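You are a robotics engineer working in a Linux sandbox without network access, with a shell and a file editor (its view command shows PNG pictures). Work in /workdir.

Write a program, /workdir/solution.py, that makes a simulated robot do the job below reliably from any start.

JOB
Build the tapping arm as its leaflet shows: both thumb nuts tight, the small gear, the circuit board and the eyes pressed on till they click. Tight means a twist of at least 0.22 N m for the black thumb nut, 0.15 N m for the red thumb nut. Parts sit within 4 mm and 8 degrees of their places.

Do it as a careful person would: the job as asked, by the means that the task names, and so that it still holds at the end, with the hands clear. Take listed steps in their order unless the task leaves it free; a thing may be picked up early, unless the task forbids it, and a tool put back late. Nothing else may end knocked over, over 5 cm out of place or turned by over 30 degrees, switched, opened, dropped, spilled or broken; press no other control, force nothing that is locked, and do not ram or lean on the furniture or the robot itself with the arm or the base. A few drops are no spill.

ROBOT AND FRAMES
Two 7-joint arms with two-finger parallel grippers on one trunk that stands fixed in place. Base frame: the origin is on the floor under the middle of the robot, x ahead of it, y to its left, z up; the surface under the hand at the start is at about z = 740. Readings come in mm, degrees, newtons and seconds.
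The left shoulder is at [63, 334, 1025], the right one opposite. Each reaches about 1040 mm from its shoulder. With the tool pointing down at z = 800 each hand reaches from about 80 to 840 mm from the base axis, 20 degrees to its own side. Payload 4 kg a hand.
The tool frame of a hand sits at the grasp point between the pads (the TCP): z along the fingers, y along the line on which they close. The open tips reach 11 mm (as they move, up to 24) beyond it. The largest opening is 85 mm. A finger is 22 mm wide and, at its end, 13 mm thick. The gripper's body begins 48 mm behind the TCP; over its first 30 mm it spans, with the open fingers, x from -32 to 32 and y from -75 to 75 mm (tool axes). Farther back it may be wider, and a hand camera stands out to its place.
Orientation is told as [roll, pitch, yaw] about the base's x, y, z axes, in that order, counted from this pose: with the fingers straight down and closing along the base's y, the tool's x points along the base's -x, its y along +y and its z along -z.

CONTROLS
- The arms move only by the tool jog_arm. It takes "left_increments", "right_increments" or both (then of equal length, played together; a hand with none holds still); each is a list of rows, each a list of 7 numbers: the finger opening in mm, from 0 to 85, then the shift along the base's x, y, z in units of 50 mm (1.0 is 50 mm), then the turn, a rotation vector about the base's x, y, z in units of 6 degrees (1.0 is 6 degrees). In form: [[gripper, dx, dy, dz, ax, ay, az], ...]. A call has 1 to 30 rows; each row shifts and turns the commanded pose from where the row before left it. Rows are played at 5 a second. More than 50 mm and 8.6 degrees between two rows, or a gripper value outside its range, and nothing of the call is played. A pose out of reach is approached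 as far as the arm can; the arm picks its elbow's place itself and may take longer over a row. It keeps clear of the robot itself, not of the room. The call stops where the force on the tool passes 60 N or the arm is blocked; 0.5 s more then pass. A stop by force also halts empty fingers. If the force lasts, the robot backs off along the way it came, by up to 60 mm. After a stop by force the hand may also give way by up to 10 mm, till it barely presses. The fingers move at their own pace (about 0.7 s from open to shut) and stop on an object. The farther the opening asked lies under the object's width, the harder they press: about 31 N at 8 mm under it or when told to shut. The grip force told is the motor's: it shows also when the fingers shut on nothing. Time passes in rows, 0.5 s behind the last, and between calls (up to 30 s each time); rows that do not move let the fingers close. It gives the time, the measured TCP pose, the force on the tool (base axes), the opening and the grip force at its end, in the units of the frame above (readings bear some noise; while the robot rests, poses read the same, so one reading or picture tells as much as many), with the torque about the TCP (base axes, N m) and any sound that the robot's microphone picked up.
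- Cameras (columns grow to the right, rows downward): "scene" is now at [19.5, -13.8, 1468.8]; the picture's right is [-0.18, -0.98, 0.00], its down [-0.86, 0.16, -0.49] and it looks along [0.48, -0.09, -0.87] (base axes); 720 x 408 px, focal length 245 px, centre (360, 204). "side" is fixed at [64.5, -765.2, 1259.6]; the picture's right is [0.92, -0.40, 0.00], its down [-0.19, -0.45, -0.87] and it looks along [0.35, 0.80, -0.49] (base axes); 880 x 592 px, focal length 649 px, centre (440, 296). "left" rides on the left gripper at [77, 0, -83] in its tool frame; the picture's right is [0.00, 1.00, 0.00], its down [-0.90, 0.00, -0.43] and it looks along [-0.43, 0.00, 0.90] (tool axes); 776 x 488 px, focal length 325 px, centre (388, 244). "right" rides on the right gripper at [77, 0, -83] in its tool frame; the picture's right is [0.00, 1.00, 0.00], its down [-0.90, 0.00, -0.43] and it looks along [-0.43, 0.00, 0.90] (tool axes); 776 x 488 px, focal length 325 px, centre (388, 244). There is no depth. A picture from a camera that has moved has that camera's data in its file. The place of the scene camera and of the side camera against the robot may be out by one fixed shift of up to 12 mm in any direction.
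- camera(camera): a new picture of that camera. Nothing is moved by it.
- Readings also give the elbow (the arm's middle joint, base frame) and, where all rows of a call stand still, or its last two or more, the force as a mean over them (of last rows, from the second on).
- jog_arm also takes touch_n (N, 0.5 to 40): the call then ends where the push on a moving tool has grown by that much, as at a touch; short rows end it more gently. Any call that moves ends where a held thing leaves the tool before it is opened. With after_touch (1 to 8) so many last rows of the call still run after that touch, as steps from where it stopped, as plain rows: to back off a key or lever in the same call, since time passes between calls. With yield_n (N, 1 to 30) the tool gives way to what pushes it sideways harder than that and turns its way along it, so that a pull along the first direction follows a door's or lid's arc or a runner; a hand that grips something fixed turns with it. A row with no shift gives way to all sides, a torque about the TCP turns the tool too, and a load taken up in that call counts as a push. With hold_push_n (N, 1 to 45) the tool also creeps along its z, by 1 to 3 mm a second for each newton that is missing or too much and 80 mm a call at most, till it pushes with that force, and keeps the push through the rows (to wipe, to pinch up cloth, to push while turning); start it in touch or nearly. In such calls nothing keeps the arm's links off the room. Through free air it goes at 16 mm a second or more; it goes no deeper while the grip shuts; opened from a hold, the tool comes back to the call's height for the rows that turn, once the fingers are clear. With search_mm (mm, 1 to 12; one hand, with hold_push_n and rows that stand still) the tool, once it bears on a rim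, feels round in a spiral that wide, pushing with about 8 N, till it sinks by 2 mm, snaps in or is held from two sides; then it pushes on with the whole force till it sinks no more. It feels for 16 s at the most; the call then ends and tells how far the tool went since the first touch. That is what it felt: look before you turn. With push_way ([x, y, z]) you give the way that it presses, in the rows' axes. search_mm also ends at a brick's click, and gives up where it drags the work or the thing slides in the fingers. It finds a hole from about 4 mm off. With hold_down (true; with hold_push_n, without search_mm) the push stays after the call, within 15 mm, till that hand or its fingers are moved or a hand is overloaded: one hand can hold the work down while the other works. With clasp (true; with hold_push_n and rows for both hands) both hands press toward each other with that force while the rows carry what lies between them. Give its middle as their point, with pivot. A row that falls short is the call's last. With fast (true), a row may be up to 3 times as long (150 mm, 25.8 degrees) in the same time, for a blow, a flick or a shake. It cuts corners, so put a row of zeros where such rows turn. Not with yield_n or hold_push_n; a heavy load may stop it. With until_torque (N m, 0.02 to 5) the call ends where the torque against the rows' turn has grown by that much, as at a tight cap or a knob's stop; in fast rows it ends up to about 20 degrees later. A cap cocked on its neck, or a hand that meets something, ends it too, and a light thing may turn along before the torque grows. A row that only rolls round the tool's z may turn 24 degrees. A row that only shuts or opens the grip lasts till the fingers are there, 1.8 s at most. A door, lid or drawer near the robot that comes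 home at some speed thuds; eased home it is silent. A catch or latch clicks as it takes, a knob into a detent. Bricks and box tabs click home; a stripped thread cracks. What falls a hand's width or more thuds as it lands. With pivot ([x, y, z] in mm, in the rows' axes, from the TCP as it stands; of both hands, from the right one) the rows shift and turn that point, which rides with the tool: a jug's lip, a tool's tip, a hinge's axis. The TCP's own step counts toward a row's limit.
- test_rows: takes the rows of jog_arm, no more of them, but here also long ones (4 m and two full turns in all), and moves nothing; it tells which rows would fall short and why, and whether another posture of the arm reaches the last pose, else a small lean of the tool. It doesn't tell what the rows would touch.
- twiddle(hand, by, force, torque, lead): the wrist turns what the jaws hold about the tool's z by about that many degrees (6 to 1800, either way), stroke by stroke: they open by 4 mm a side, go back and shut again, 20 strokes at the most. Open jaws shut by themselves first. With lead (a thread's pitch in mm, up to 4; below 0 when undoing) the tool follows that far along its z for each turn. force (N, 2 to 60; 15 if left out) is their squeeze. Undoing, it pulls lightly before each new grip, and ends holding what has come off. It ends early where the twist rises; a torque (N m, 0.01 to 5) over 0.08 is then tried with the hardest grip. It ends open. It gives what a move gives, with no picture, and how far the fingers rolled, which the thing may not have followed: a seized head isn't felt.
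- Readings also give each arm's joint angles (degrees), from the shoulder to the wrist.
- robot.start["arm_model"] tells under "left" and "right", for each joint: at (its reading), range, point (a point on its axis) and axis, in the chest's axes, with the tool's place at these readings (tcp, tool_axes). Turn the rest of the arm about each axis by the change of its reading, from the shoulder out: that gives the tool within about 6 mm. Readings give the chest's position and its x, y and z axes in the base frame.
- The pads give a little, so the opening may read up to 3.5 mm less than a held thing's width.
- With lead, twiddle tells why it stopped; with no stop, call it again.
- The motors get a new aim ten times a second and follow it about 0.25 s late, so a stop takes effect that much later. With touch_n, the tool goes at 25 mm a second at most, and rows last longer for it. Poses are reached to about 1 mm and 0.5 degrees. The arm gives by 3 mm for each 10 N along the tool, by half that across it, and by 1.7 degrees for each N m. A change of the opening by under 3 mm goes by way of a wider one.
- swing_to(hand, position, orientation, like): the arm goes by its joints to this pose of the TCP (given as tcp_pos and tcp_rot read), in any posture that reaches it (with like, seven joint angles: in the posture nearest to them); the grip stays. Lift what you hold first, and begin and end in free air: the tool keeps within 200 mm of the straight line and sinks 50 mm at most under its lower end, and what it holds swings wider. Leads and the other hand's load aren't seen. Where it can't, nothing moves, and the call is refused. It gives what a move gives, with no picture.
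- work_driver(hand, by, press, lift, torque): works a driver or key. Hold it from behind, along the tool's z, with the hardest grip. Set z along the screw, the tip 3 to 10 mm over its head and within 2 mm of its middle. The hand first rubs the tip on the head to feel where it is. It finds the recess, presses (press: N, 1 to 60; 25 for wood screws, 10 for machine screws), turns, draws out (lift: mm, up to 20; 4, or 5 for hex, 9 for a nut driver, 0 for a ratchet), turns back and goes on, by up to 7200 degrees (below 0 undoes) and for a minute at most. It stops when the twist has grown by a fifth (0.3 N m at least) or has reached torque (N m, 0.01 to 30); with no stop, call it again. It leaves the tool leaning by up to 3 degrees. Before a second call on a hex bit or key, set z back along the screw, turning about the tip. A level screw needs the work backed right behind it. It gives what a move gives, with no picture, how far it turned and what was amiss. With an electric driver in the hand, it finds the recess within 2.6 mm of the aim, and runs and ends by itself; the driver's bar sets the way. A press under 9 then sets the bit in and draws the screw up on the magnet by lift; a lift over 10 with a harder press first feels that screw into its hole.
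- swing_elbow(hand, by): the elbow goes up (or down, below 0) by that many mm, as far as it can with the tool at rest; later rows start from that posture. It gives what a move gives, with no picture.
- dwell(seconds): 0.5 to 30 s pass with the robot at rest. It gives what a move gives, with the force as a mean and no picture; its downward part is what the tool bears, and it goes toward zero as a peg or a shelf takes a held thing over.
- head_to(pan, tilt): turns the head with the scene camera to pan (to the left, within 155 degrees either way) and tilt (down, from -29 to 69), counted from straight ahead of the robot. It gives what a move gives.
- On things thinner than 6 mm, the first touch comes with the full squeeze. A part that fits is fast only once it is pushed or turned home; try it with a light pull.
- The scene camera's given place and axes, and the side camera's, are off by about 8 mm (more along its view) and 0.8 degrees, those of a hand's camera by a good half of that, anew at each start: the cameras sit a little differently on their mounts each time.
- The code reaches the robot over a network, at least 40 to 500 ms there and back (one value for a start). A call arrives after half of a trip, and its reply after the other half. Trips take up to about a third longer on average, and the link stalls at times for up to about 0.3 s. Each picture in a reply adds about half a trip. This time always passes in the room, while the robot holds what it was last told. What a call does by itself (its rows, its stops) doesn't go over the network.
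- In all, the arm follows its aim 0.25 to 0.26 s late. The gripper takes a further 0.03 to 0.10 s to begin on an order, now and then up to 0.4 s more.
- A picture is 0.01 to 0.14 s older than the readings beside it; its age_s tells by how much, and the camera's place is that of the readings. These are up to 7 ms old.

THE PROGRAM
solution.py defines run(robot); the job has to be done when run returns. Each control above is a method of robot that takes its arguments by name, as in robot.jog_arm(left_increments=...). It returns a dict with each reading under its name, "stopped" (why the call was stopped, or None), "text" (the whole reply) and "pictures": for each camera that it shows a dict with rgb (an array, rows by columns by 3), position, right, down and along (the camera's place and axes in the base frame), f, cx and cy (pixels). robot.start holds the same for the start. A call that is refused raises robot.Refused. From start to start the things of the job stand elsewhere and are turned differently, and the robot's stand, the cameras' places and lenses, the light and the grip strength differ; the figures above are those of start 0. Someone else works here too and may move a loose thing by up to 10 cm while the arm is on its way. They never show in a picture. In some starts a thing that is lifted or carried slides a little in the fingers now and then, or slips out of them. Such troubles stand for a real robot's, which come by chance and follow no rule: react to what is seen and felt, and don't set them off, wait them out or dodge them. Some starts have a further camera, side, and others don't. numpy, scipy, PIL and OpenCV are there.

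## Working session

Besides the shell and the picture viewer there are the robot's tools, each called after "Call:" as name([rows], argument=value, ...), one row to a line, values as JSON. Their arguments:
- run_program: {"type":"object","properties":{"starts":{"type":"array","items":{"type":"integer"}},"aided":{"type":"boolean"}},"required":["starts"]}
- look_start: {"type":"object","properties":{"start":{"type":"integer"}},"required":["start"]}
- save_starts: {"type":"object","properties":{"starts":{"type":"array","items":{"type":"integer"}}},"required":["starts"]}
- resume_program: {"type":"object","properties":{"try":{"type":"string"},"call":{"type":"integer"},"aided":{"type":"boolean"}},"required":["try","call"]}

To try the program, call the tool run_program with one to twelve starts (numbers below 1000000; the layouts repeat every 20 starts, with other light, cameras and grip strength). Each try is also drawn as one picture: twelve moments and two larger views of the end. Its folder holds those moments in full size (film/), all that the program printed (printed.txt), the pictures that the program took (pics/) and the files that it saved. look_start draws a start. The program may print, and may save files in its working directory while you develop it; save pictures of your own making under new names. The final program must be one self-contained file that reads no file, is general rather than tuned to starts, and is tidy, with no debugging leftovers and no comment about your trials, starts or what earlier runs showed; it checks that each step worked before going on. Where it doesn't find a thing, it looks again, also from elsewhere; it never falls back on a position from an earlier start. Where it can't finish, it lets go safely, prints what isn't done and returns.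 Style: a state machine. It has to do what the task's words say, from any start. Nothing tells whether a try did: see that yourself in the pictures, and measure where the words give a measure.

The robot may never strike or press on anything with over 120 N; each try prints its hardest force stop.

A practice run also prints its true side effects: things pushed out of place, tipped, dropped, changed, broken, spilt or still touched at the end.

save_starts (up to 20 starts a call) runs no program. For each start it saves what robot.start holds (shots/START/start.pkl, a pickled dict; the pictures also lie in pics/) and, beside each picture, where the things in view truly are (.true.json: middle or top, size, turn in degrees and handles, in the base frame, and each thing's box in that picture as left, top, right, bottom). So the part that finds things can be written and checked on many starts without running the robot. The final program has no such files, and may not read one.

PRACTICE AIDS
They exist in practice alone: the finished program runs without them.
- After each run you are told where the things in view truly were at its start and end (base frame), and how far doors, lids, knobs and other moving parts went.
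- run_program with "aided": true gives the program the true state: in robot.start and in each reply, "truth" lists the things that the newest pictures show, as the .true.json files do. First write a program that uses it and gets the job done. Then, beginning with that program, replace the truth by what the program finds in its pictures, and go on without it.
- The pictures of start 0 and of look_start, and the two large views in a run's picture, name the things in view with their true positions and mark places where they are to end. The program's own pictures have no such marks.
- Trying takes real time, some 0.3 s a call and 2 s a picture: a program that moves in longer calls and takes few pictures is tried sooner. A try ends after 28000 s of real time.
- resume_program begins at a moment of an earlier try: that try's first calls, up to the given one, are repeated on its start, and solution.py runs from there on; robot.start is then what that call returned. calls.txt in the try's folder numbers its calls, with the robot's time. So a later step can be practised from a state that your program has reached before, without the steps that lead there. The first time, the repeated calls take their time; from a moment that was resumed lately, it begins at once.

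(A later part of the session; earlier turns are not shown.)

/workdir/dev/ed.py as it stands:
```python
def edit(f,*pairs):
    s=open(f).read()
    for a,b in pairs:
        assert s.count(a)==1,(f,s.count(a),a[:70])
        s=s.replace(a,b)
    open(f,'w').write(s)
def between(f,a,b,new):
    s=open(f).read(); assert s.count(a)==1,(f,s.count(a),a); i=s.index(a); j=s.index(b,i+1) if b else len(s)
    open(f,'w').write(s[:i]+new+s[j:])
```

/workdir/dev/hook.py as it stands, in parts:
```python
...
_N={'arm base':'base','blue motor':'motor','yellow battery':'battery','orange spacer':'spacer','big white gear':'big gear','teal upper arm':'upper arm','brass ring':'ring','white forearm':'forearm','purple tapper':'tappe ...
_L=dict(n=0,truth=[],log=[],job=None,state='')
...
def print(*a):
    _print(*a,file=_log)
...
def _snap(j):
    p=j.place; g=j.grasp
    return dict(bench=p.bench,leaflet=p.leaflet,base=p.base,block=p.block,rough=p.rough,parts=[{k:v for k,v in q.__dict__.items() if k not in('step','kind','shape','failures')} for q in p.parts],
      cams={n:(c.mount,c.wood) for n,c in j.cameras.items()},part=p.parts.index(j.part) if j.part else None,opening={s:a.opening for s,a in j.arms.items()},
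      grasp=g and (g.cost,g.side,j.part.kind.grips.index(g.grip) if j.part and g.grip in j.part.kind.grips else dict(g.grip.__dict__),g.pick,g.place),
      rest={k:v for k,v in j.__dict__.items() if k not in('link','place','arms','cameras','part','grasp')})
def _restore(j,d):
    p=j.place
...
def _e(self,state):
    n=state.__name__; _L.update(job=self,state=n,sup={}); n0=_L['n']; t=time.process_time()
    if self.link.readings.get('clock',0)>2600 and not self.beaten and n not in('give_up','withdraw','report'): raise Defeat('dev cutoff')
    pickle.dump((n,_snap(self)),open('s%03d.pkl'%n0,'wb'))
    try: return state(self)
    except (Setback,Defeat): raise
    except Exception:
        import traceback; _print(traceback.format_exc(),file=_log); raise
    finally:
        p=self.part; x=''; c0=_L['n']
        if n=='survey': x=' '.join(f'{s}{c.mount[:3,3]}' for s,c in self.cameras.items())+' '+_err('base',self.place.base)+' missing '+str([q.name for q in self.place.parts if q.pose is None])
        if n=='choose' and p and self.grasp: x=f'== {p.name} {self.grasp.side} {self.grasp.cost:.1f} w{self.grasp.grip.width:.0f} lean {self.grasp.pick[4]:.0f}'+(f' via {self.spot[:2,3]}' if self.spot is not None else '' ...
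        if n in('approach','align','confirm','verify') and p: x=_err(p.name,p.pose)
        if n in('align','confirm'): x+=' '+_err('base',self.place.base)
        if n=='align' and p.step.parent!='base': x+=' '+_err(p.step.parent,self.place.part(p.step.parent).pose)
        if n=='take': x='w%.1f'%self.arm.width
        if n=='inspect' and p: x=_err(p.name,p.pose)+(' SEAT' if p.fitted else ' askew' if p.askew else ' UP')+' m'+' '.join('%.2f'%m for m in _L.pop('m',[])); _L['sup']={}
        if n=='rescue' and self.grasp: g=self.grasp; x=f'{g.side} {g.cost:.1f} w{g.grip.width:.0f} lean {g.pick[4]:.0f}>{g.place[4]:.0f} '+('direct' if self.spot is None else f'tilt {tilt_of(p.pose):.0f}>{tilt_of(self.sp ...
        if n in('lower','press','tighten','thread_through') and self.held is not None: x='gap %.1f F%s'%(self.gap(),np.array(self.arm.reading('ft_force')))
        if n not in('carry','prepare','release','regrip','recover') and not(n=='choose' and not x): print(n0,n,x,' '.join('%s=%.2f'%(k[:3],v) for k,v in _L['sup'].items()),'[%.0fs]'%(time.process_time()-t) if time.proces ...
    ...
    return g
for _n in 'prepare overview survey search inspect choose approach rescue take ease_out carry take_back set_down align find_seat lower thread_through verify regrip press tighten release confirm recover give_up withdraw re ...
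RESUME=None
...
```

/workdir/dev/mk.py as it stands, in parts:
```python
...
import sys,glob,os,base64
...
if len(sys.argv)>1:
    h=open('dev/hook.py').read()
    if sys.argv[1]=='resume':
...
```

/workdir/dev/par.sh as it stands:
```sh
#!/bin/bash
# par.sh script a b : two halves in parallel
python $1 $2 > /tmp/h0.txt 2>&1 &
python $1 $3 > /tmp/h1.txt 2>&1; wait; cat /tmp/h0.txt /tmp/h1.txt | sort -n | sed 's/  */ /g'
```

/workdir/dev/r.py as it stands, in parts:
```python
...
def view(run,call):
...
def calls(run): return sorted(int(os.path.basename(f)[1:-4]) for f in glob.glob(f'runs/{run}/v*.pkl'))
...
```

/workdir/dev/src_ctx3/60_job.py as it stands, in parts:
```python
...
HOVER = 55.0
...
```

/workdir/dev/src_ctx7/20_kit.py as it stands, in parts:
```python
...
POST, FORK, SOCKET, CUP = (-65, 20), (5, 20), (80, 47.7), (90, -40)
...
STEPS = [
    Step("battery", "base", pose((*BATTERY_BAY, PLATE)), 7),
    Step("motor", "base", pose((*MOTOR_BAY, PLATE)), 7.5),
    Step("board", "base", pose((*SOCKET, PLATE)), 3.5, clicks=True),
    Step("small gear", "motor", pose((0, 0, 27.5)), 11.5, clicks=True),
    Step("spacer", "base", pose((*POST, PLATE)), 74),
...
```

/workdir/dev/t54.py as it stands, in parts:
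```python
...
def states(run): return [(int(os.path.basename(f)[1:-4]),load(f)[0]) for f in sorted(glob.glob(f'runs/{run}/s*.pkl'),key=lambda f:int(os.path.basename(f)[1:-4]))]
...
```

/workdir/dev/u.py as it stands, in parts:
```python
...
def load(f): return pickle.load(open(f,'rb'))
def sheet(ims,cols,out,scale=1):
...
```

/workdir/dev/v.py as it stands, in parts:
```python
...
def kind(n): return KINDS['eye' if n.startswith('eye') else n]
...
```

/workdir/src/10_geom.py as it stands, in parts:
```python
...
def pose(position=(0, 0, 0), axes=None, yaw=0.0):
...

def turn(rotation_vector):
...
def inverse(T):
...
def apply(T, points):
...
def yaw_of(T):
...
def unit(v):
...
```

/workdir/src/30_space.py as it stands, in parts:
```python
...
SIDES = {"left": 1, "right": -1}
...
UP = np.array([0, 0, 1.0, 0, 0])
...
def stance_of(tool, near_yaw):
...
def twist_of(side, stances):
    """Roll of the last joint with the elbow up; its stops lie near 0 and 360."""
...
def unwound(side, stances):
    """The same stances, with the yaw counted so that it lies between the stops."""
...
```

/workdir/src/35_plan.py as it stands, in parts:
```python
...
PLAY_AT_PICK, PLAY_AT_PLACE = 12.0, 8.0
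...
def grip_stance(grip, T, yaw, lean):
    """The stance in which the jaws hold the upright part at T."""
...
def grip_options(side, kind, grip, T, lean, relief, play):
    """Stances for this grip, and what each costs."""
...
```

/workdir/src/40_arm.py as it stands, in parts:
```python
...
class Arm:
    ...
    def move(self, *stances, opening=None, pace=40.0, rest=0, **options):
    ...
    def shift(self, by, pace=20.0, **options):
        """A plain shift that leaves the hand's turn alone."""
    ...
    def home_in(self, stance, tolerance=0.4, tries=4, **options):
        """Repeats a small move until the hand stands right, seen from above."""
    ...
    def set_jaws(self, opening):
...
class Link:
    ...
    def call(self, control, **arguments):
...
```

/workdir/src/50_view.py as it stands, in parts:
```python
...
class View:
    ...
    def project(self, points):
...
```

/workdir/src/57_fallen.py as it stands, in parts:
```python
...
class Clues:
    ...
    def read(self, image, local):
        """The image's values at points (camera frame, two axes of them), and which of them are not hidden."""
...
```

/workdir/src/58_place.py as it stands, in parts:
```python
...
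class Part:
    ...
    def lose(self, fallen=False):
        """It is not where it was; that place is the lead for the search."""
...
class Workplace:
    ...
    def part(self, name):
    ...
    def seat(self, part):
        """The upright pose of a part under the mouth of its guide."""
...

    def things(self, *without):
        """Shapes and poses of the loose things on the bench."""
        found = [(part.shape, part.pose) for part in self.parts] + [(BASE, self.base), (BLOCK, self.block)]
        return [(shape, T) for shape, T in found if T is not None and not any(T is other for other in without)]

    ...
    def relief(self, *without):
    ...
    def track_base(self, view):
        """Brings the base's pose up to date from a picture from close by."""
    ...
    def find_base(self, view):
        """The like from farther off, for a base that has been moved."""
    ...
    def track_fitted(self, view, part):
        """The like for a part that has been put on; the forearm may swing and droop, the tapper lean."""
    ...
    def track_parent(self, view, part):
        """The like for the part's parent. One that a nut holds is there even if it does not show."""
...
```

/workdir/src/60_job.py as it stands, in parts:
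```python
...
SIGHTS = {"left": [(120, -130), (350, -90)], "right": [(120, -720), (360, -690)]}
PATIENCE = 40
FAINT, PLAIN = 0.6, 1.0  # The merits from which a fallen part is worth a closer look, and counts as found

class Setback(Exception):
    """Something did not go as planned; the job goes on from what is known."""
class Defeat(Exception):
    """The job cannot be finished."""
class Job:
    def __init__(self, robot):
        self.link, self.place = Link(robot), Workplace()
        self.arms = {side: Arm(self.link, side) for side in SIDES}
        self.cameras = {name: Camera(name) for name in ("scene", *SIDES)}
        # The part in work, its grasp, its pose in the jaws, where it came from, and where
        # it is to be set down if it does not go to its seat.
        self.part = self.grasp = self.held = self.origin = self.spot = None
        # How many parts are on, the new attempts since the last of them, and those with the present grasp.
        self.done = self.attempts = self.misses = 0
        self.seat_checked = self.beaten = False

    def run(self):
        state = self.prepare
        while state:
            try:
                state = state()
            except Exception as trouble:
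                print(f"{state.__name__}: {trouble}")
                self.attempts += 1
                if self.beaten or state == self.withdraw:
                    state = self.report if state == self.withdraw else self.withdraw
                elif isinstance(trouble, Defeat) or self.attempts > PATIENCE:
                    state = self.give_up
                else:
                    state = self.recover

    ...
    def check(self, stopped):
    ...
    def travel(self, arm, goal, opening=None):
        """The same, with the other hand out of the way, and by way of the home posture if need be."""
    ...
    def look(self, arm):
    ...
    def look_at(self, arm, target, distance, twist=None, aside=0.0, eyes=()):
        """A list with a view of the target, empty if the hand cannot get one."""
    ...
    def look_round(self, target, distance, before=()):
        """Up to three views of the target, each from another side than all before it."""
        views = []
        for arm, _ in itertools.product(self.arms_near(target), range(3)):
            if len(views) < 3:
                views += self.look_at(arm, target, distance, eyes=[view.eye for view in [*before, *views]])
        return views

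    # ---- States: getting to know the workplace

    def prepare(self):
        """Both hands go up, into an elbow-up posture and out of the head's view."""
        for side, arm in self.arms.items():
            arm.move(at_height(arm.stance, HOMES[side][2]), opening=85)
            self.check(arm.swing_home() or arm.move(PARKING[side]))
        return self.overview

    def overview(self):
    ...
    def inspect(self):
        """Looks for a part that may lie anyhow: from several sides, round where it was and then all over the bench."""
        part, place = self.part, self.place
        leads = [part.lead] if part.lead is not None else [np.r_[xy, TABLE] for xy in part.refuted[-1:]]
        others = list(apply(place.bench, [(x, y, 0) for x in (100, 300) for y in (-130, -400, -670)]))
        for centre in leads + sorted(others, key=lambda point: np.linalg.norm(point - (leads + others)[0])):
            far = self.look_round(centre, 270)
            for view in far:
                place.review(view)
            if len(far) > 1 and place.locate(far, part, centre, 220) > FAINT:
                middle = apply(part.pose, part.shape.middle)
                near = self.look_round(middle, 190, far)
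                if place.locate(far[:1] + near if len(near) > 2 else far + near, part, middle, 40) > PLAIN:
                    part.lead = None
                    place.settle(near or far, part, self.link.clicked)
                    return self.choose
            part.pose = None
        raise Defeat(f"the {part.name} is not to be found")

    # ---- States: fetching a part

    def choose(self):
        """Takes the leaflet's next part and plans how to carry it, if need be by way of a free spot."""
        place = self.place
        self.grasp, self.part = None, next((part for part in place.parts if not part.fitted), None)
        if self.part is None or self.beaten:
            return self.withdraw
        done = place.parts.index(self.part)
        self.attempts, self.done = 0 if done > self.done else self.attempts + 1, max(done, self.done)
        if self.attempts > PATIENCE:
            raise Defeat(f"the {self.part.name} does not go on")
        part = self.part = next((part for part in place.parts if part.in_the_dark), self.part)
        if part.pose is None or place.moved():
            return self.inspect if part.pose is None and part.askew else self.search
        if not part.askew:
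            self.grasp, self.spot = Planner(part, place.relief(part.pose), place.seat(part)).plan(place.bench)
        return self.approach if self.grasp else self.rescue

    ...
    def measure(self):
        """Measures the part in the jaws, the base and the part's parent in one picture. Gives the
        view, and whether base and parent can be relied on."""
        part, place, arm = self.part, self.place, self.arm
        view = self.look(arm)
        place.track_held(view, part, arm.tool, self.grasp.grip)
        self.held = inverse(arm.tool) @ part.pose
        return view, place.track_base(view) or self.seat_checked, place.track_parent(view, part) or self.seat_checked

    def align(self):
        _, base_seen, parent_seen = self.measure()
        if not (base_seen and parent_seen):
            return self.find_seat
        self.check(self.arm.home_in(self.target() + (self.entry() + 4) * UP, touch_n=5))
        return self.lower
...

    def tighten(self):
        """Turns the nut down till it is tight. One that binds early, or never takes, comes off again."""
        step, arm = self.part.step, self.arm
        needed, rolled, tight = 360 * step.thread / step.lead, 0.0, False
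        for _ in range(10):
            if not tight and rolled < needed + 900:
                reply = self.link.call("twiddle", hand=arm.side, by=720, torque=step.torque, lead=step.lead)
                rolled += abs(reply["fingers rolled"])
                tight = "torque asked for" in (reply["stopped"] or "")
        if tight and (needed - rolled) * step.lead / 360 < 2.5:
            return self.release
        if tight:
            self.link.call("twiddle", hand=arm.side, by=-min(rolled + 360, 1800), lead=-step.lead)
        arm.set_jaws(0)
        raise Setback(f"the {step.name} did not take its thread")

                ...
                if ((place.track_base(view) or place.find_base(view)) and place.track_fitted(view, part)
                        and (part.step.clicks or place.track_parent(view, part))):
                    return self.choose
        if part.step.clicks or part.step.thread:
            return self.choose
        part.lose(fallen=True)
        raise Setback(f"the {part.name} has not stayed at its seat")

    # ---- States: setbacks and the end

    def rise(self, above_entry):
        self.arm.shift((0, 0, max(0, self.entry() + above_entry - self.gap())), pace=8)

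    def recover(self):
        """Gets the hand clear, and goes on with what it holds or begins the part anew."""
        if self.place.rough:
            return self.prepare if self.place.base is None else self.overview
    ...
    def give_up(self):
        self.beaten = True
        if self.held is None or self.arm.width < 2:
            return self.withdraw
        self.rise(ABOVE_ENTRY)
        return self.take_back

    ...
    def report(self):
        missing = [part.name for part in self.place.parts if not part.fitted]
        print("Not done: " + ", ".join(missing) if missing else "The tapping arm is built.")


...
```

```bash
cd /workdir && cat > dev/t68.py <<'E'
__name__='x'; exec(open('dev/t54.py').read())
for run in sorted(os.path.basename(r) for r in glob.glob('runs/02[012]_*'))[int(sys.argv[1])::2]:
    S=states(run); st=dict(S); row=[]
    for c in calls(run):
        s=st.get(c-1)
        if c>720 or s not in('confirm','align','verify') or c<280: continue
        d=load(f'runs/{run}/v{c:03d}.pkl'); k=d['snap']['part']
        if k is None or k<10 or k==13 or k==10 and s!='confirm' or k==12 and s!='align': continue
        j,v,d=view(run,c); P=j.place; f=P.part('forearm')
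        if not P.track_base(v): continue
        if not P.track_fitted(v,f): row.append(STEPS[k].name[:1]+s[0]+' -'); continue
        e=apply(inverse(P.base)@f.pose,(37.5,0,7))[:2]-CUP
        row.append('%s%s %.1f/%.1f'%(STEPS[k].name[:1],s[0],e@[.8,.6],e@[.6,-.8]))
    print(run[2]+run[9:],' | '.join(row))
E
dev/par.sh dev/t68.py 0 1;  cat > dev/t69.py <<'E'
__name__='x'; exec(open('dev/t54.py').read())
run='022_start53'; st=dict(states(run)); ims=[]
for c in calls(run):
    if st.get(c-1)=='confirm':
        j,v,d=view(run,c)
        if j.part.name in('board','battery','tapper','red nut'):
            p=v.project(apply(j.place.base,(*CUP,30))).astype(int); im=np.pad(gam(v.rgb,.7),((90,90),(90,90),(0,0)))[p[1]:p[1]+180,p[0]:p[0]+180]
            if im.shape[:2]==(180,180): ims.append(cv2.resize(im,None,fx=2.5,fy=2.5,interpolation=cv2.INTER_CUBIC))
sheet(ims,4,'dev/t.png')
E
python dev/t69.py
```

```text
010 tc -0.0/0.0 | ra -0.9/0.0 | rv -0.6/-0.2 | rc -0.4/1.0 | ea -1.8/0.3
10 ra -2.7/0.7 | rv -2.3/0.9 | rc -3.8/0.6 | ea -3.4/0.1
12 tc 0.6/0.2 | ra 0.9/0.5 | rv 2.5/-0.7 | rc 1.5/-0.9 | ea 1.4/-1.2
15 tc 0.6/0.3 | ra 1.2/0.4 | rv 1.1/0.3 | rc 1.0/0.3 | ea -0.7/0.0
016 tc -0.9/0.1 | ra -1.1/-0.1 | rv -1.3/-0.1 | rc -3.0/0.3 | ea -5.0/-0.2
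017 tc 0.4/0.6 | ra 0.5/0.8 | rv -1.4/0.5 | rc -0.2/0.8 | ea -0.3/0.4
020 tc 0.5/0.3 | ra 0.0/0.4 | rv 0.1/0.4 | rc -0.0/0.7 | ea 0.1/-0.2
025 tc -2.0/0.8 | ra -2.2/0.8 | rv -2.3/0.8 | rc -1.9/0.4 | ea -1.7/0.3
026 tc 0.3/0.1 | ra 0.6/0.3 | rv 0.2/0.3 | rc 0.6/0.3 | ea -1.3/0.0
032 tc 1.2/-0.4 | ra 1.7/-0.2 | rv 1.4/-0.2 | rc -0.2/0.2 | ea -2.6/-0.1
034 tc -0.6/0.3 | ra -0.4/0.1 | rv -0.5/0.2 | rc -2.2/0.3 | ea -1.4/-0.3
112 tc -1.1/0.1 | ra 0.0/0.4 | rv -0.0/0.5 | rc -1.6/0.8 | ea -4.4/0.3
127 
135 tc -0.4/-0.7 | ra -0.3/-0.7 | rv -0.6/-0.8 | rc -0.5/-1.2 | ea -1.8/-1.2
138 tc -0.3/-0.4 | ra 0.3/-0.2 | rv 0.1/-0.4 | rc -0.4/-0.6 | ea -2.9/-0.8
139 tc 0.5/0.9 | ra 0.4/0.9 | rv 0.3/0.9
141 
143 tc -0.1/0.9 | ra 0.6/1.3 | rv -0.3/1.3 | rc 0.0/0.9 | ea 1.2/0.5
244 tc -0.3/-0.4 | ra 0.4/-0.4 | rv 0.6/-0.2 | rc -1.4/-0.3 | ea -1.9/-0.5
245 tc -
246 tc -0.2/0.3 | ra 0.7/0.4 | rv 0.6/0.3 | rc -0.0/-0.2 | ea -1.5/-0.0
247 tc 0.7/1.2 | ra 0.9/1.5 | rv 0.9/1.6 | rc 1.1/0.8 | ea -0.7/0.7
248 tc 0.4/0.7 | ra 0.3/1.4 | rv 0.4/1.4 | rc 2.5/0.6 | ea 3.7/0.5
249 tc 0.1/0.2 | ra 0.8/0.5 | rv 0.7/0.7 | rc -1.1/0.5 | ea -3.0/0.4
250 tc 0.8/0.4 | ra 1.3/0.6 | rv 0.8/0.9 | rc -1.6/0.9 | ea -2.8/0.8
251 tc -1.3/1.1 | ra -1.8/1.1 | rv -1.7/1.1 | rc -1.5/0.7 | ea -2.6/0.6
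253 tc -0.2/1.4 | ra 0.2/1.4 | rv 0.3/1.4 | rc -2.7/1.2 | ea -5.1/0.7
254 tc -0.3/0.7 | ra -0.1/0.6 | rv -0.3/0.8 | rc 1.8/0.6 | ea 0.3/0.7
```

View /workdir/dev/t.png

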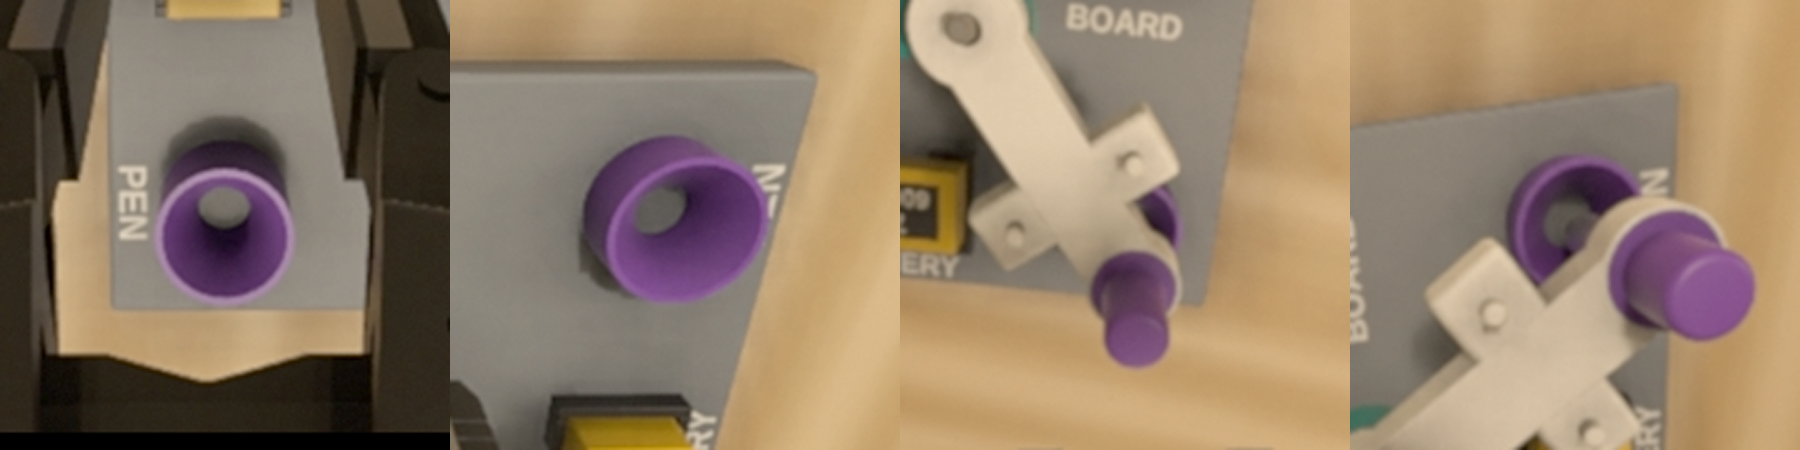

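```bash
cd /workdir && grep -n "red nut\|eye" runs/022_start53/log.txt | cut -c1-160 | head -8; python - <<'E'
exec(open('dev/ed.py').read())
J='src/60_job.py'; P='src/58_place.py'
edit(J,('''        part, place, arm = self.part, self.place, self.arm
        for twist in (None, 180, 90, 270):
            for view in self.look_at(arm, part.pose[:3, 3], 200, twist) if twist else [self.look(arm)]:
                if ((place.track_base(view) or place.find_base(view)) and place.track_fitted(view, part)
                        and (part.step.clicks or place.track_parent(view, part))):
                    return self.choose
        if part.step.clicks or part.step.thread:
            return self.choose
        part.lose(fallen=True)
        raise Setback(f"the {part.name} has not stayed at its seat")
''','''        part, place = self.part, self.place
        for view in self.views_of_base(part.pose[:3, 3]):
            if place.track_fitted(view, part) and (part.step.clicks or place.track_parent(view, part)):
                break
        else:
            if not (part.step.clicks or part.step.thread):
                part.lose(fallen=True)
                raise Setback(f"the {part.name} has not stayed at its seat")
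        return self.check_swing if part.name == "red nut" else self.choose

    def check_swing(self):
        """The red nut may have swung the forearm along, and with it the tapper out of the cup's middle."""
        forearm = self.place.part("forearm")
        for view in self.views_of_base(forearm.pose[:3, 3]):
            if self.place.track_fitted(view, forearm):
                return self.swing_back if np.linalg.norm(self.place.swing()) > 2.2 and self.swings < 2 else self.choose
        return self.choose

    def swing_back(self):
        """Leads the tapper back by its knob."""
        tapper, arm, swing = self.place.part("tapper"), self.arm, self.place.swing()
        grip, tapper.pose = tapper.kind.grips[0], self.place.seat(tapper)
        stances, cost = grip_options(arm.side, tapper.kind, grip, tapper.pose, 0, self.place.relief(tapper.pose), 16)
        self.swings += 1
        if not np.isfinite(cost.min()):
            return self.choose
        stance = stances[np.argmin(cost + np.abs(stances[:, 3] - arm.stance[3]) / 200)]
        self.travel(arm, stance + 30 * UP, grip.width + 16)
        self.check(arm.move(stance + 3 * UP, pace=3, touch_n=5))
        arm.set_jaws(0)
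        arm.shift(-swing - unit(swing), pace=0.5)
        arm.set_jaws(grip.width + 16)
        self.check(arm.shift((0, 0, HOVER), pace=12))
        return self.check_swing
'''),
('''    # ---- States: getting to know the workplace
''','''    def views_of_base(self, target):
        """Views in which the base has been measured: from where the hand is, then from other sides."""
        for twist in (None, 180, 90, 270):
            for view in self.look_at(self.arm, target, 200, twist) if twist else [self.look(self.arm)]:
                if self.place.track_base(view) or self.place.find_base(view):
                    yield view

    # ---- States: getting to know the workplace
'''),
('self.done = self.attempts = self.misses = 0','self.done = self.attempts = self.misses = self.swings = 0'))
edit(P,('''    def things(self, *without):''','''    def swing(self):
        """How far the forearm has swung the tapper out of the cup's middle."""
        forearm = self.part("forearm").pose
        across = pose(yaw=yaw_of(forearm))[:3, 1]
        return across * (across @ (self.seat(self.part("tapper"))[:3, 3] - apply(self.base, (*CUP, 0))))

    def things(self, *without):'''))
edit('dev/hook.py',('release confirm recover','release confirm check_swing swing_back recover'),
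("        if n=='take':","        if n=='check_swing': x='swing %.1f '%np.linalg.norm(self.place.swing())+str([(t['name'][:6],t['centre'],t.get('yaw')) for t in _L['truth'] if _N.get(t['name']) in('base','forearm','tapper','red nut')])\n        if n=='take':"))
E
cat > dev/x32.py <<'E'
# after the swing: probe the red nut
def _probe(self):
    nut=self.place.part('red nut'); arm=self.arm; grip=nut.kind.grips[0]
    for torque in (0.15,0.21,0.3):
        st=grip_stance(grip,nut.pose,self.grasp.place[3],0)
        self.travel(arm,st+40*UP,grip.width+10); arm.move(st,pace=3,touch_n=5)
        r=self.link.call('twiddle',hand=arm.side,by=720,torque=torque,lead=1.0); print('TW',torque,r['fingers rolled'],r['stopped'])
        arm.set_jaws(grip.width+10); arm.shift((0,0,HOVER),pace=12)
        for view in self.views_of_base(nut.pose[:3,3]):
            self.place.track_fitted(view,self.place.part('forearm')); self.place.track_fitted(view,nut); break
        print('  after',torque,np.linalg.norm(self.place.swing()),[(t['name'][:6],t['centre'],t.get('yaw')) for t in _L['truth'] if _N.get(t['name']) in('base','forearm','tapper','red nut')])
    return self.withdraw
Job.choose=_probe
E
python - <<'E'
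import sys; sys.argv=['x']; __name__='x'; exec(open('dev/t54.py').read()); print([s for s in states('022_start53') if 345<s[0]<385])
E
```

```text
2:7 survey scene[0. 0. 0.] left[ 0.5  3.9 -4.2] right[-4.  -2.3  2.4] base:[0.3 0.3 0.2] y0.1 missing [] bas=0.47 bat=0.35 mot=0.44 boa=0.59 sma=0.57 spa=0.43 b
117:347 choose == red nut right 0.5 w26 lean 0  
118:347 approach red nut:[-0.1  0.3  0. ] red=0.57 sma=0.20 
120:358 align red nut:[-0.  -0.1 -0.1] base:[-0.3 -0.1  0.3] y0.1 upper arm:[-0.1  0.5  0.8] y-0.7 red=0.51 bas=0.43 upp=0.41 
123:361 verify red nut:[ 0.4 -0.3 -0.6] red=0.54 bas=0.44 upp=0.43 
129:368 confirm red nut:[0.6 0.2 0. ] base:[-0.  -0.   0.3] y-0.1 bas=0.39 red=0.41 upp=0.43 
130:369 choose == eye right 2.2 w17 lean -8  
131:369 approach eye:[ 0.2  0.5 -0.3] eye=0.47 
[(346, 'confirm'), (347, 'approach'), (351, 'take'), (355, 'carry'), (358, 'align'), (360, 'lower'), (361, 'verify'), (362, 'tighten'), (366, 'release'), (368, 'confirm'), (369, 'approach'), (373, 'take'), (377, 'carry'), (380, 'align'), (383, 'lower'), (384, 'release')]
```

```bash
cd /workdir && X=dev/x32.py python dev/mk.py resume 022_start53 368
```

```text
2523 lines
```

Call:
resume_program(try="022_start53", call=368, aided=true)

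```text
start 53: the simulator could not run this start; take another
```

```bash
cd /workdir; ls -lat runs | head -5; ls runs/023* 2>/dev/null | head; uptime; ps aux --sort=-%cpu | head -5 | cut -c1-200
```

```text
total 392
drwxr-xr-x  3 agent agent  4096 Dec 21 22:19 023_start53
drwxr-xr-x 85 agent agent  4096 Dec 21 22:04 .
drwxr-xr-x  4 agent agent  4096 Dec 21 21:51 022_start48
drwxr-xr-x  4 agent agent  4096 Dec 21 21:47 022_start54
log.txt
printed.txt
s368.pkl
solution.py
 05:52:10 up 13:20,  0 users,  load average: 0.84, 0.97, 0.99
USER       PID %CPU %MEM    VSZ   RSS TTY      STAT START   TIME COMMAND
root      4223  0.6  0.0      0     0 ?        I    Dec21   2:59 [kdamond.0]
root         1  0.5  0.3  67724 13012 ?        S<Ll Dec21   4:01 /process_api --firecracker-init --addr 0.0.0.0:2024 --max-ws-buffer-size 32768 --block-local-connections --log-vsock-port 5002 --contro
root        39  0.0  0.0      0     0 ?        S    Dec21   0:30 [kcompactd0]
```

```bash
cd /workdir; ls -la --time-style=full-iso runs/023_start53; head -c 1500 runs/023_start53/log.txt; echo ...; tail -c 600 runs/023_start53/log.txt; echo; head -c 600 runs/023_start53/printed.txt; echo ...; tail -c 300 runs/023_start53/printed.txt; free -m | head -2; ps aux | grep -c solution
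```

```text
total 8297448
drwxr-xr-x  3 agent agent       4096 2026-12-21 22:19:33.780526817 +0000 .
drwxr-xr-x 85 agent agent       4096 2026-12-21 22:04:59.652484986 +0000 ..
drwxr-xr-x  2 agent agent       4096 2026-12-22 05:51:41.249824993 +0000 .link
-rw-r--r--  1 agent agent 4150546600 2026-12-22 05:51:41.240988769 +0000 log.txt
-rw-r--r--  1 agent agent 4345866440 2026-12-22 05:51:41.240988769 +0000 printed.txt
-rw-r--r--  1 agent agent          0 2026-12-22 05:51:41.241542271 +0000 s368.pkl
-rw-r--r--  1 agent agent     136439 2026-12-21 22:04:59.661345570 +0000 solution.py
confirm: Can't pickle <class '<run_path>.Job'>: import of module '<run_path>' failed
recover: Can't pickle <class '<run_path>.Job'>: import of module '<run_path>' failed
recover: Can't pickle <class '<run_path>.Job'>: import of module '<run_path>' failed
recover: Can't pickle <class '<run_path>.Job'>: import of module '<run_path>' failed
recover: Can't pickle <class '<run_path>.Job'>: import of module '<run_path>' failed
recover: Can't pickle <class '<run_path>.Job'>: import of module '<run_path>' failed
recover: Can't pickle <class '<run_path>.Job'>: import of module '<run_path>' failed
recover: Can't pickle <class '<run_path>.Job'>: import of module '<run_path>' failed
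recover: Can't pickle <class '<run_path>.Job'>: import of module '<run_path>' failed
recover: Can't pickle <class '<run_path>.Job'>: import of module '<run_path>' failed
recover: Can't pickle <class '<run_path>.Job'>: import of module '<run_path>' failed
recover: Can't pickle <class '<run_path>.Job'>: import of module '<run_path>' failed
recover: Can't pickle <class '<run_path>.Job'>: import of module '<run_path>' failed
recover: Can't pickle <class '<run_path>.Job'>: import of module '<run_path>' failed
recover: Can't pickle <class '<run_path>.Job'>: import of module '<run_path>' failed
recover: Can't pickle <class '<run_path>.Job'>: import of module '<run_path>' failed
recover: Can't pickle <class '<run_path>.Job'>: import of module '<run_path>' failed
recover: Can't pickle <class '<run_path>.Job'>: import ...
iled
give_up: Can't pickle <class '<run_path>.Job'>: import of module '<run_path>' failed
give_up: Can't pickle <class '<run_path>.Job'>: import of module '<run_path>' failed
give_up: Can't pickle <class '<run_path>.Job'>: import of module '<run_path>' failed
give_up: Can't pickle <class '<run_path>.Job'>: import of module '<run_path>' failed
give_up: Can't pickle <class '<run_path>.Job'>: import of module '<run_path>' failed
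give_up: Can't pickle <class '<run_path>.Job'>: import of module '<run_path>' failed
give_up: Can't pickle <class '<run_path>.Job'>: import of module '<run_path>' failed

368 confirm: Can't pickle <class '<run_path>.Job'>: import of module '<run_path>' failed
368 recover: Can't pickle <class '<run_path>.Job'>: import of module '<run_path>' failed
368 recover: Can't pickle <class '<run_path>.Job'>: import of module '<run_path>' failed
368 recover: Can't pickle <class '<run_path>.Job'>: import of module '<run_path>' failed
368 recover: Can't pickle <class '<run_path>.Job'>: import of module '<run_path>' failed
368 recover: Can't pickle <class '<run_path>.Job'>: import of module '<run_path>' failed
368 recover: Can't pickle <class '<run_path>.Job'>: import of modu...
rt of module '<run_path>' failed
368 give_up: Can't pickle <class '<run_path>.Job'>: import of module '<run_path>' failed
368 give_up: Can't pickle <class '<run_path>.Job'>: import of module '<run_path>' failed
368 give_up: Can't pickle <class '<run_path>.Job'>: import of module '<run_path>' failed
               total        used        free      shared  buff/cache   available
Mem:            3987         371        3584          13         277        3616
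1
```

```bash
cd /workdir && rm runs/023_start53/log.txt runs/023_start53/printed.txt && python - <<'E'
exec(open('dev/ed.py').read())
J='src/60_job.py'
edit(J,('''PATIENCE = 40
''','''PATIENCE, TIME_LIMIT = 30, 2700  # The job is given up after so many attempts at one part, or so many seconds
'''),
('''                    state = self.give_up
''','''                    state, self.beaten = self.give_up, True
'''),
('''        self.beaten = True
        if self.held is None or self.arm.width < 2:''','''        """What is in the hand goes back to where it came from."""
        if self.held is None or self.arm.width < 2:'''),
('''        if self.attempts > PATIENCE:
            raise Defeat(f"the {self.part.name} does not go on")''','''        if self.attempts > PATIENCE or self.link.readings["clock"] > TIME_LIMIT:
            raise Defeat(f"the {self.part.name} does not go on")'''),
('''        # How many parts are on, the new attempts since the last of them, and those with the present grasp.
''','''        # How many parts are on, the new attempts since the last of them, those with the present grasp,
        # and how often the forearm has been swung back.
'''),
('''    def tighten(self):''','''    def twist(self, most):
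        """Turns the nut on, by about that many degrees at most. Gives how far, and whether it is tight."""
        step, rolled, tight = self.part.step, 0.0, False
        for _ in range(10):
            if not tight and rolled < most:
                reply = self.link.call("twiddle", hand=self.arm.side, by=720, torque=step.torque, lead=step.lead)
                rolled += abs(reply["fingers rolled"])
                tight = "torque asked for" in (reply["stopped"] or "")
        return rolled, tight

    def tighten(self):'''),
('''        needed, rolled, tight = 360 * step.thread / step.lead, 0.0, False
        for _ in range(10):
            if not tight and rolled < needed + 900:
                reply = self.link.call("twiddle", hand=arm.side, by=720, torque=step.torque, lead=step.lead)
                rolled += abs(reply["fingers rolled"])
                tight = "torque asked for" in (reply["stopped"] or "")
''','''        needed = 360 * step.thread / step.lead
        rolled, tight = self.twist(needed + 900)
'''))
between(J,'    def swing_back(self):','    # ---- States: setbacks','''    def swing_back(self):
        """Leads the tapper back by its knob."""
        tapper, arm, swing = self.place.part("tapper"), self.arm, self.place.swing()
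        grip, tapper.pose = tapper.kind.grips[0], self.place.seat(tapper)
        stances, cost = grip_options(arm.side, tapper.kind, grip, tapper.pose, 0, self.place.relief(tapper.pose), 16)
        self.swings += 1
        if not np.isfinite(cost.min()):
            return self.choose
        stance = stances[np.argmin(cost + np.abs(stances[:, 3] - self.grasp.place[3]) / 200)]
        self.travel(arm, stance + 35 * UP, grip.width + 16)
        self.check(arm.move(stance + 3 * UP, pace=3, touch_n=5))
        arm.set_jaws(0)
        arm.shift(-swing - unit(swing), pace=0.5)
        arm.set_jaws(grip.width + 16)
        self.check(arm.shift((0, 0, HOVER), pace=12))
        return self.retighten

    def retighten(self):
        """The nut may have turned back with the forearm, so it is tried again."""
        nut, arm, grip = self.part, self.arm, self.grasp.grip
        view = next(self.views_of_base(nut.pose[:3, 3]), None)
        if view:
            self.place.track_fitted(view, nut)
        stance = grip_stance(grip, nut.pose, self.grasp.place[3], 0)
        self.travel(arm, stance + 35 * UP, grip.width + PLAY_AT_PLACE)
        self.check(arm.home_in(stance + 15 * UP) or arm.move(stance + UP, pace=3, touch_n=5))
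        arm.set_jaws(0)
        _, tight = self.twist(360)
        arm.set_jaws(max(arm.width, grip.width + PLAY_AT_PLACE))
        self.check(arm.shift((0, 0, HOVER), pace=12))
        if not tight:
            raise Defeat(f"the {nut.name} is not tight")
        return self.check_swing

''')
edit(J,('np.linalg.norm(self.place.swing()) > 2.2 and','np.linalg.norm(self.place.swing()) > 2.4 and'))
edit('dev/hook.py',('swing_back recover','swing_back retighten recover'),("('link','place','arms','cameras','part','grasp')","('link','place','arms','cameras','part','grasp','prepare')"))
E
cat > dev/t70.py <<'E'
# offline smoke test with a kinematic stand-in for the robot
__name__='x'; exec(open('dev/t54.py').read())
class Fake:
    class Refused(Exception): pass
    def __init__(s,d): s.d=d; s.T={k:v.copy() for k,v in d['tool'].items()}; s.w=dict(d['width']); s.n=0; s.yaw={}; s.start=s.read()
    def read(s):
        r=dict(clock=100.0,stopped=None,text='',heard=None)
        for side,T in s.T.items():
            st=unwound(side,stance_of(T,0)); r.update({f'{side}_tcp_pos':T[:3,3].tolist(),f'{side}_tcp_rot':Rotation.from_matrix(T[:3,:3]*[-1,1,-1]).as_euler('xyz',degrees=True).tolist(),f'{side}_width':s.w[side],f'{side}_ft_force':[0,0,0],f'{side}_joint angles':[0,0,0,90,0,90,SIDES[side]*(180-twist_of(side,st))]})
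        return r
    def jog_arm(s,**k):
        s.n+=1; assert s.n<300
        for side in SIDES:
            rows=k.get(side+'_increments',[])
            assert len(rows)<=30
            for g,*r in rows:
                assert np.linalg.norm(r[:3])<=1 and 0<=g<=85
                s.T[side]=pose(s.T[side][:3,3]+50*np.array(r[:3]),turn(6*np.array(r[3:]))@s.T[side][:3,:3]); s.w[side]=g or 16
            if rows: print('   jog',len(rows),'->',apply(inverse(J.place.base),s.T[side][:3,3]),'yaw %.0f'%stance_of(s.T[side],0)[3],'w',rows[-1][0],{a:b for a,b in k.items() if 'incr' not in a})
        return s.read()
    def test_rows(s,**k): return dict(text='ok')
    def twiddle(s,**k): print('   twiddle',k); return dict(s.read(),stopped='the twist at the wrist rose to the torque asked for',**{'fingers rolled':10})
def start(run,c):
    global J
    j,v,d=view(run,c); J=Job(Fake(d)); _restore(J,d['snap']); J.look=lambda arm:v; return J
j=start('022_start53',369); state=j.confirm
while state!=j.choose:
    print(state.__name__,j.place.swing()); state=state()
    if j.swings==1 and state==j.check_swing: j.swings=2
# a failing state must end the run
j=start('022_start53',369)
def boom(): raise RuntimeError('x')
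j.prepare=j.recover=j.give_up=j.withdraw=boom
import io,contextlib
with contextlib.redirect_stdout(io.StringIO()) as f: j.run()
print(len(f.getvalue().splitlines()),f.getvalue().splitlines()[-1])
j=start('022_start53',369); j.place.part('red nut').fitted=True
def fail(): raise Setback('x')
j.prepare=j.recover=fail
with contextlib.redirect_stdout(io.StringIO()) as f: j.run()
print(len(f.getvalue().splitlines()),f.getvalue().splitlines()[-1])
E
sed -i 's/^j.prepare=j.recover=j.give_up=j.withdraw=boom/j.prepare=j.recover=j.give_up=boom; j.withdraw=lambda: boom()/' dev/t70.py; timeout 200 python dev/t70.py; python dev/mk.py; awk 'length>120{print FILENAME":"FNR": "length}' src/*.py
```

```text
confirm [-0.2  0.2 -0. ]
check_swing [-0.2  0.2 -0. ]
swing_back [-1.7  2.1 -0. ]
   jog 1 -> [ 45.2  19.4 167.2] yaw 88 w 38.4 {}
   jog 22 -> [ 88.5 -42.7 148.1] yaw -140 w 32.0 {}
   jog 11 -> [ 88.5 -42.7 116.1] yaw -140 w 32.0 {'touch_n': 5}
   jog 2 -> [ 88.5 -42.7 116.1] yaw -140 w 0.0 {}
   jog 8 -> [ 91.6 -40.6 116.1] yaw -140 w 0.0 {}
   jog 2 -> [ 91.6 -40.6 116.1] yaw -140 w 32.0 {}
   jog 5 -> [ 91.6 -40.6 171.1] yaw -140 w 32.0 {}
retighten [-1.7  2.1 -0. ]
   jog 1 -> [ 91.6 -40.6 171.1] yaw -140 w 32.0 {}
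   jog 13 -> [ 45.5  18.8 146.9] yaw -85 w 34.0 {}
   jog 3 -> [ 45.5  18.8 126.9] yaw -85 w 34.0 {}
   jog 5 -> [ 45.5  18.8 112.9] yaw -85 w 34.0 {'touch_n': 5}
   jog 2 -> [ 45.5  18.8 112.9] yaw -85 w 0.0 {}
   twiddle {'hand': 'right', 'by': 720, 'torque': 0.21, 'lead': 1.0}
   jog 2 -> [ 45.5  18.8 112.9] yaw -85 w 34.0 {}
   jog 5 -> [ 45.5  18.8 167.9] yaw -85 w 34.0 {}
check_swing [-1.7  2.1 -0. ]
34 Not done: eye, eye
34 Not done: eye, eye
2448 lines
```

```bash
cd /workdir && python - <<'E'
exec(open('dev/ed.py').read())
J='src/60_job.py'
edit(J,('self.seat_checked = self.beaten = False','self.seat_checked = self.nut_in_doubt = self.beaten = False'),
('''        arm.shift(-swing - unit(swing), pace=0.5)
''','''        self.nut_in_doubt = True
        arm.shift(-swing - unit(swing), pace=0.5)
'''),
('''        _, tight = self.twist(360)
''','''        self.nut_in_doubt = not self.twist(360)[1]
'''),
('''        if not tight:
            raise Defeat(f"the {nut.name} is not tight")
        return self.check_swing
''','''        return self.check_swing
'''),
('''        missing = [part.name for part in self.place.parts if not part.fitted]
''','''        missing = [part.name for part in self.place.parts if not part.fitted]
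        missing += ["tightening the red nut anew"] if self.nut_in_doubt else []
'''))
E
timeout 200 python dev/t70.py | tail -4; python dev/mk.py; grep -nE "open\(|pickle|truth|_L\[|print\(" solution.py; cp solution.py dev/final_a.py
```

```text
   jog 5 -> [ 45.5  18.8 167.9] yaw -85 w 34.0 {}
check_swing [-1.7  2.1 -0. ]
34 Not done: eye, eye
34 Not done: eye, eye
2448 lines
1913:                print(f"{state.__name__}: {trouble}")
2444:        print("Not done: " + ", ".join(missing) if missing else "The tapping arm is built.")
```

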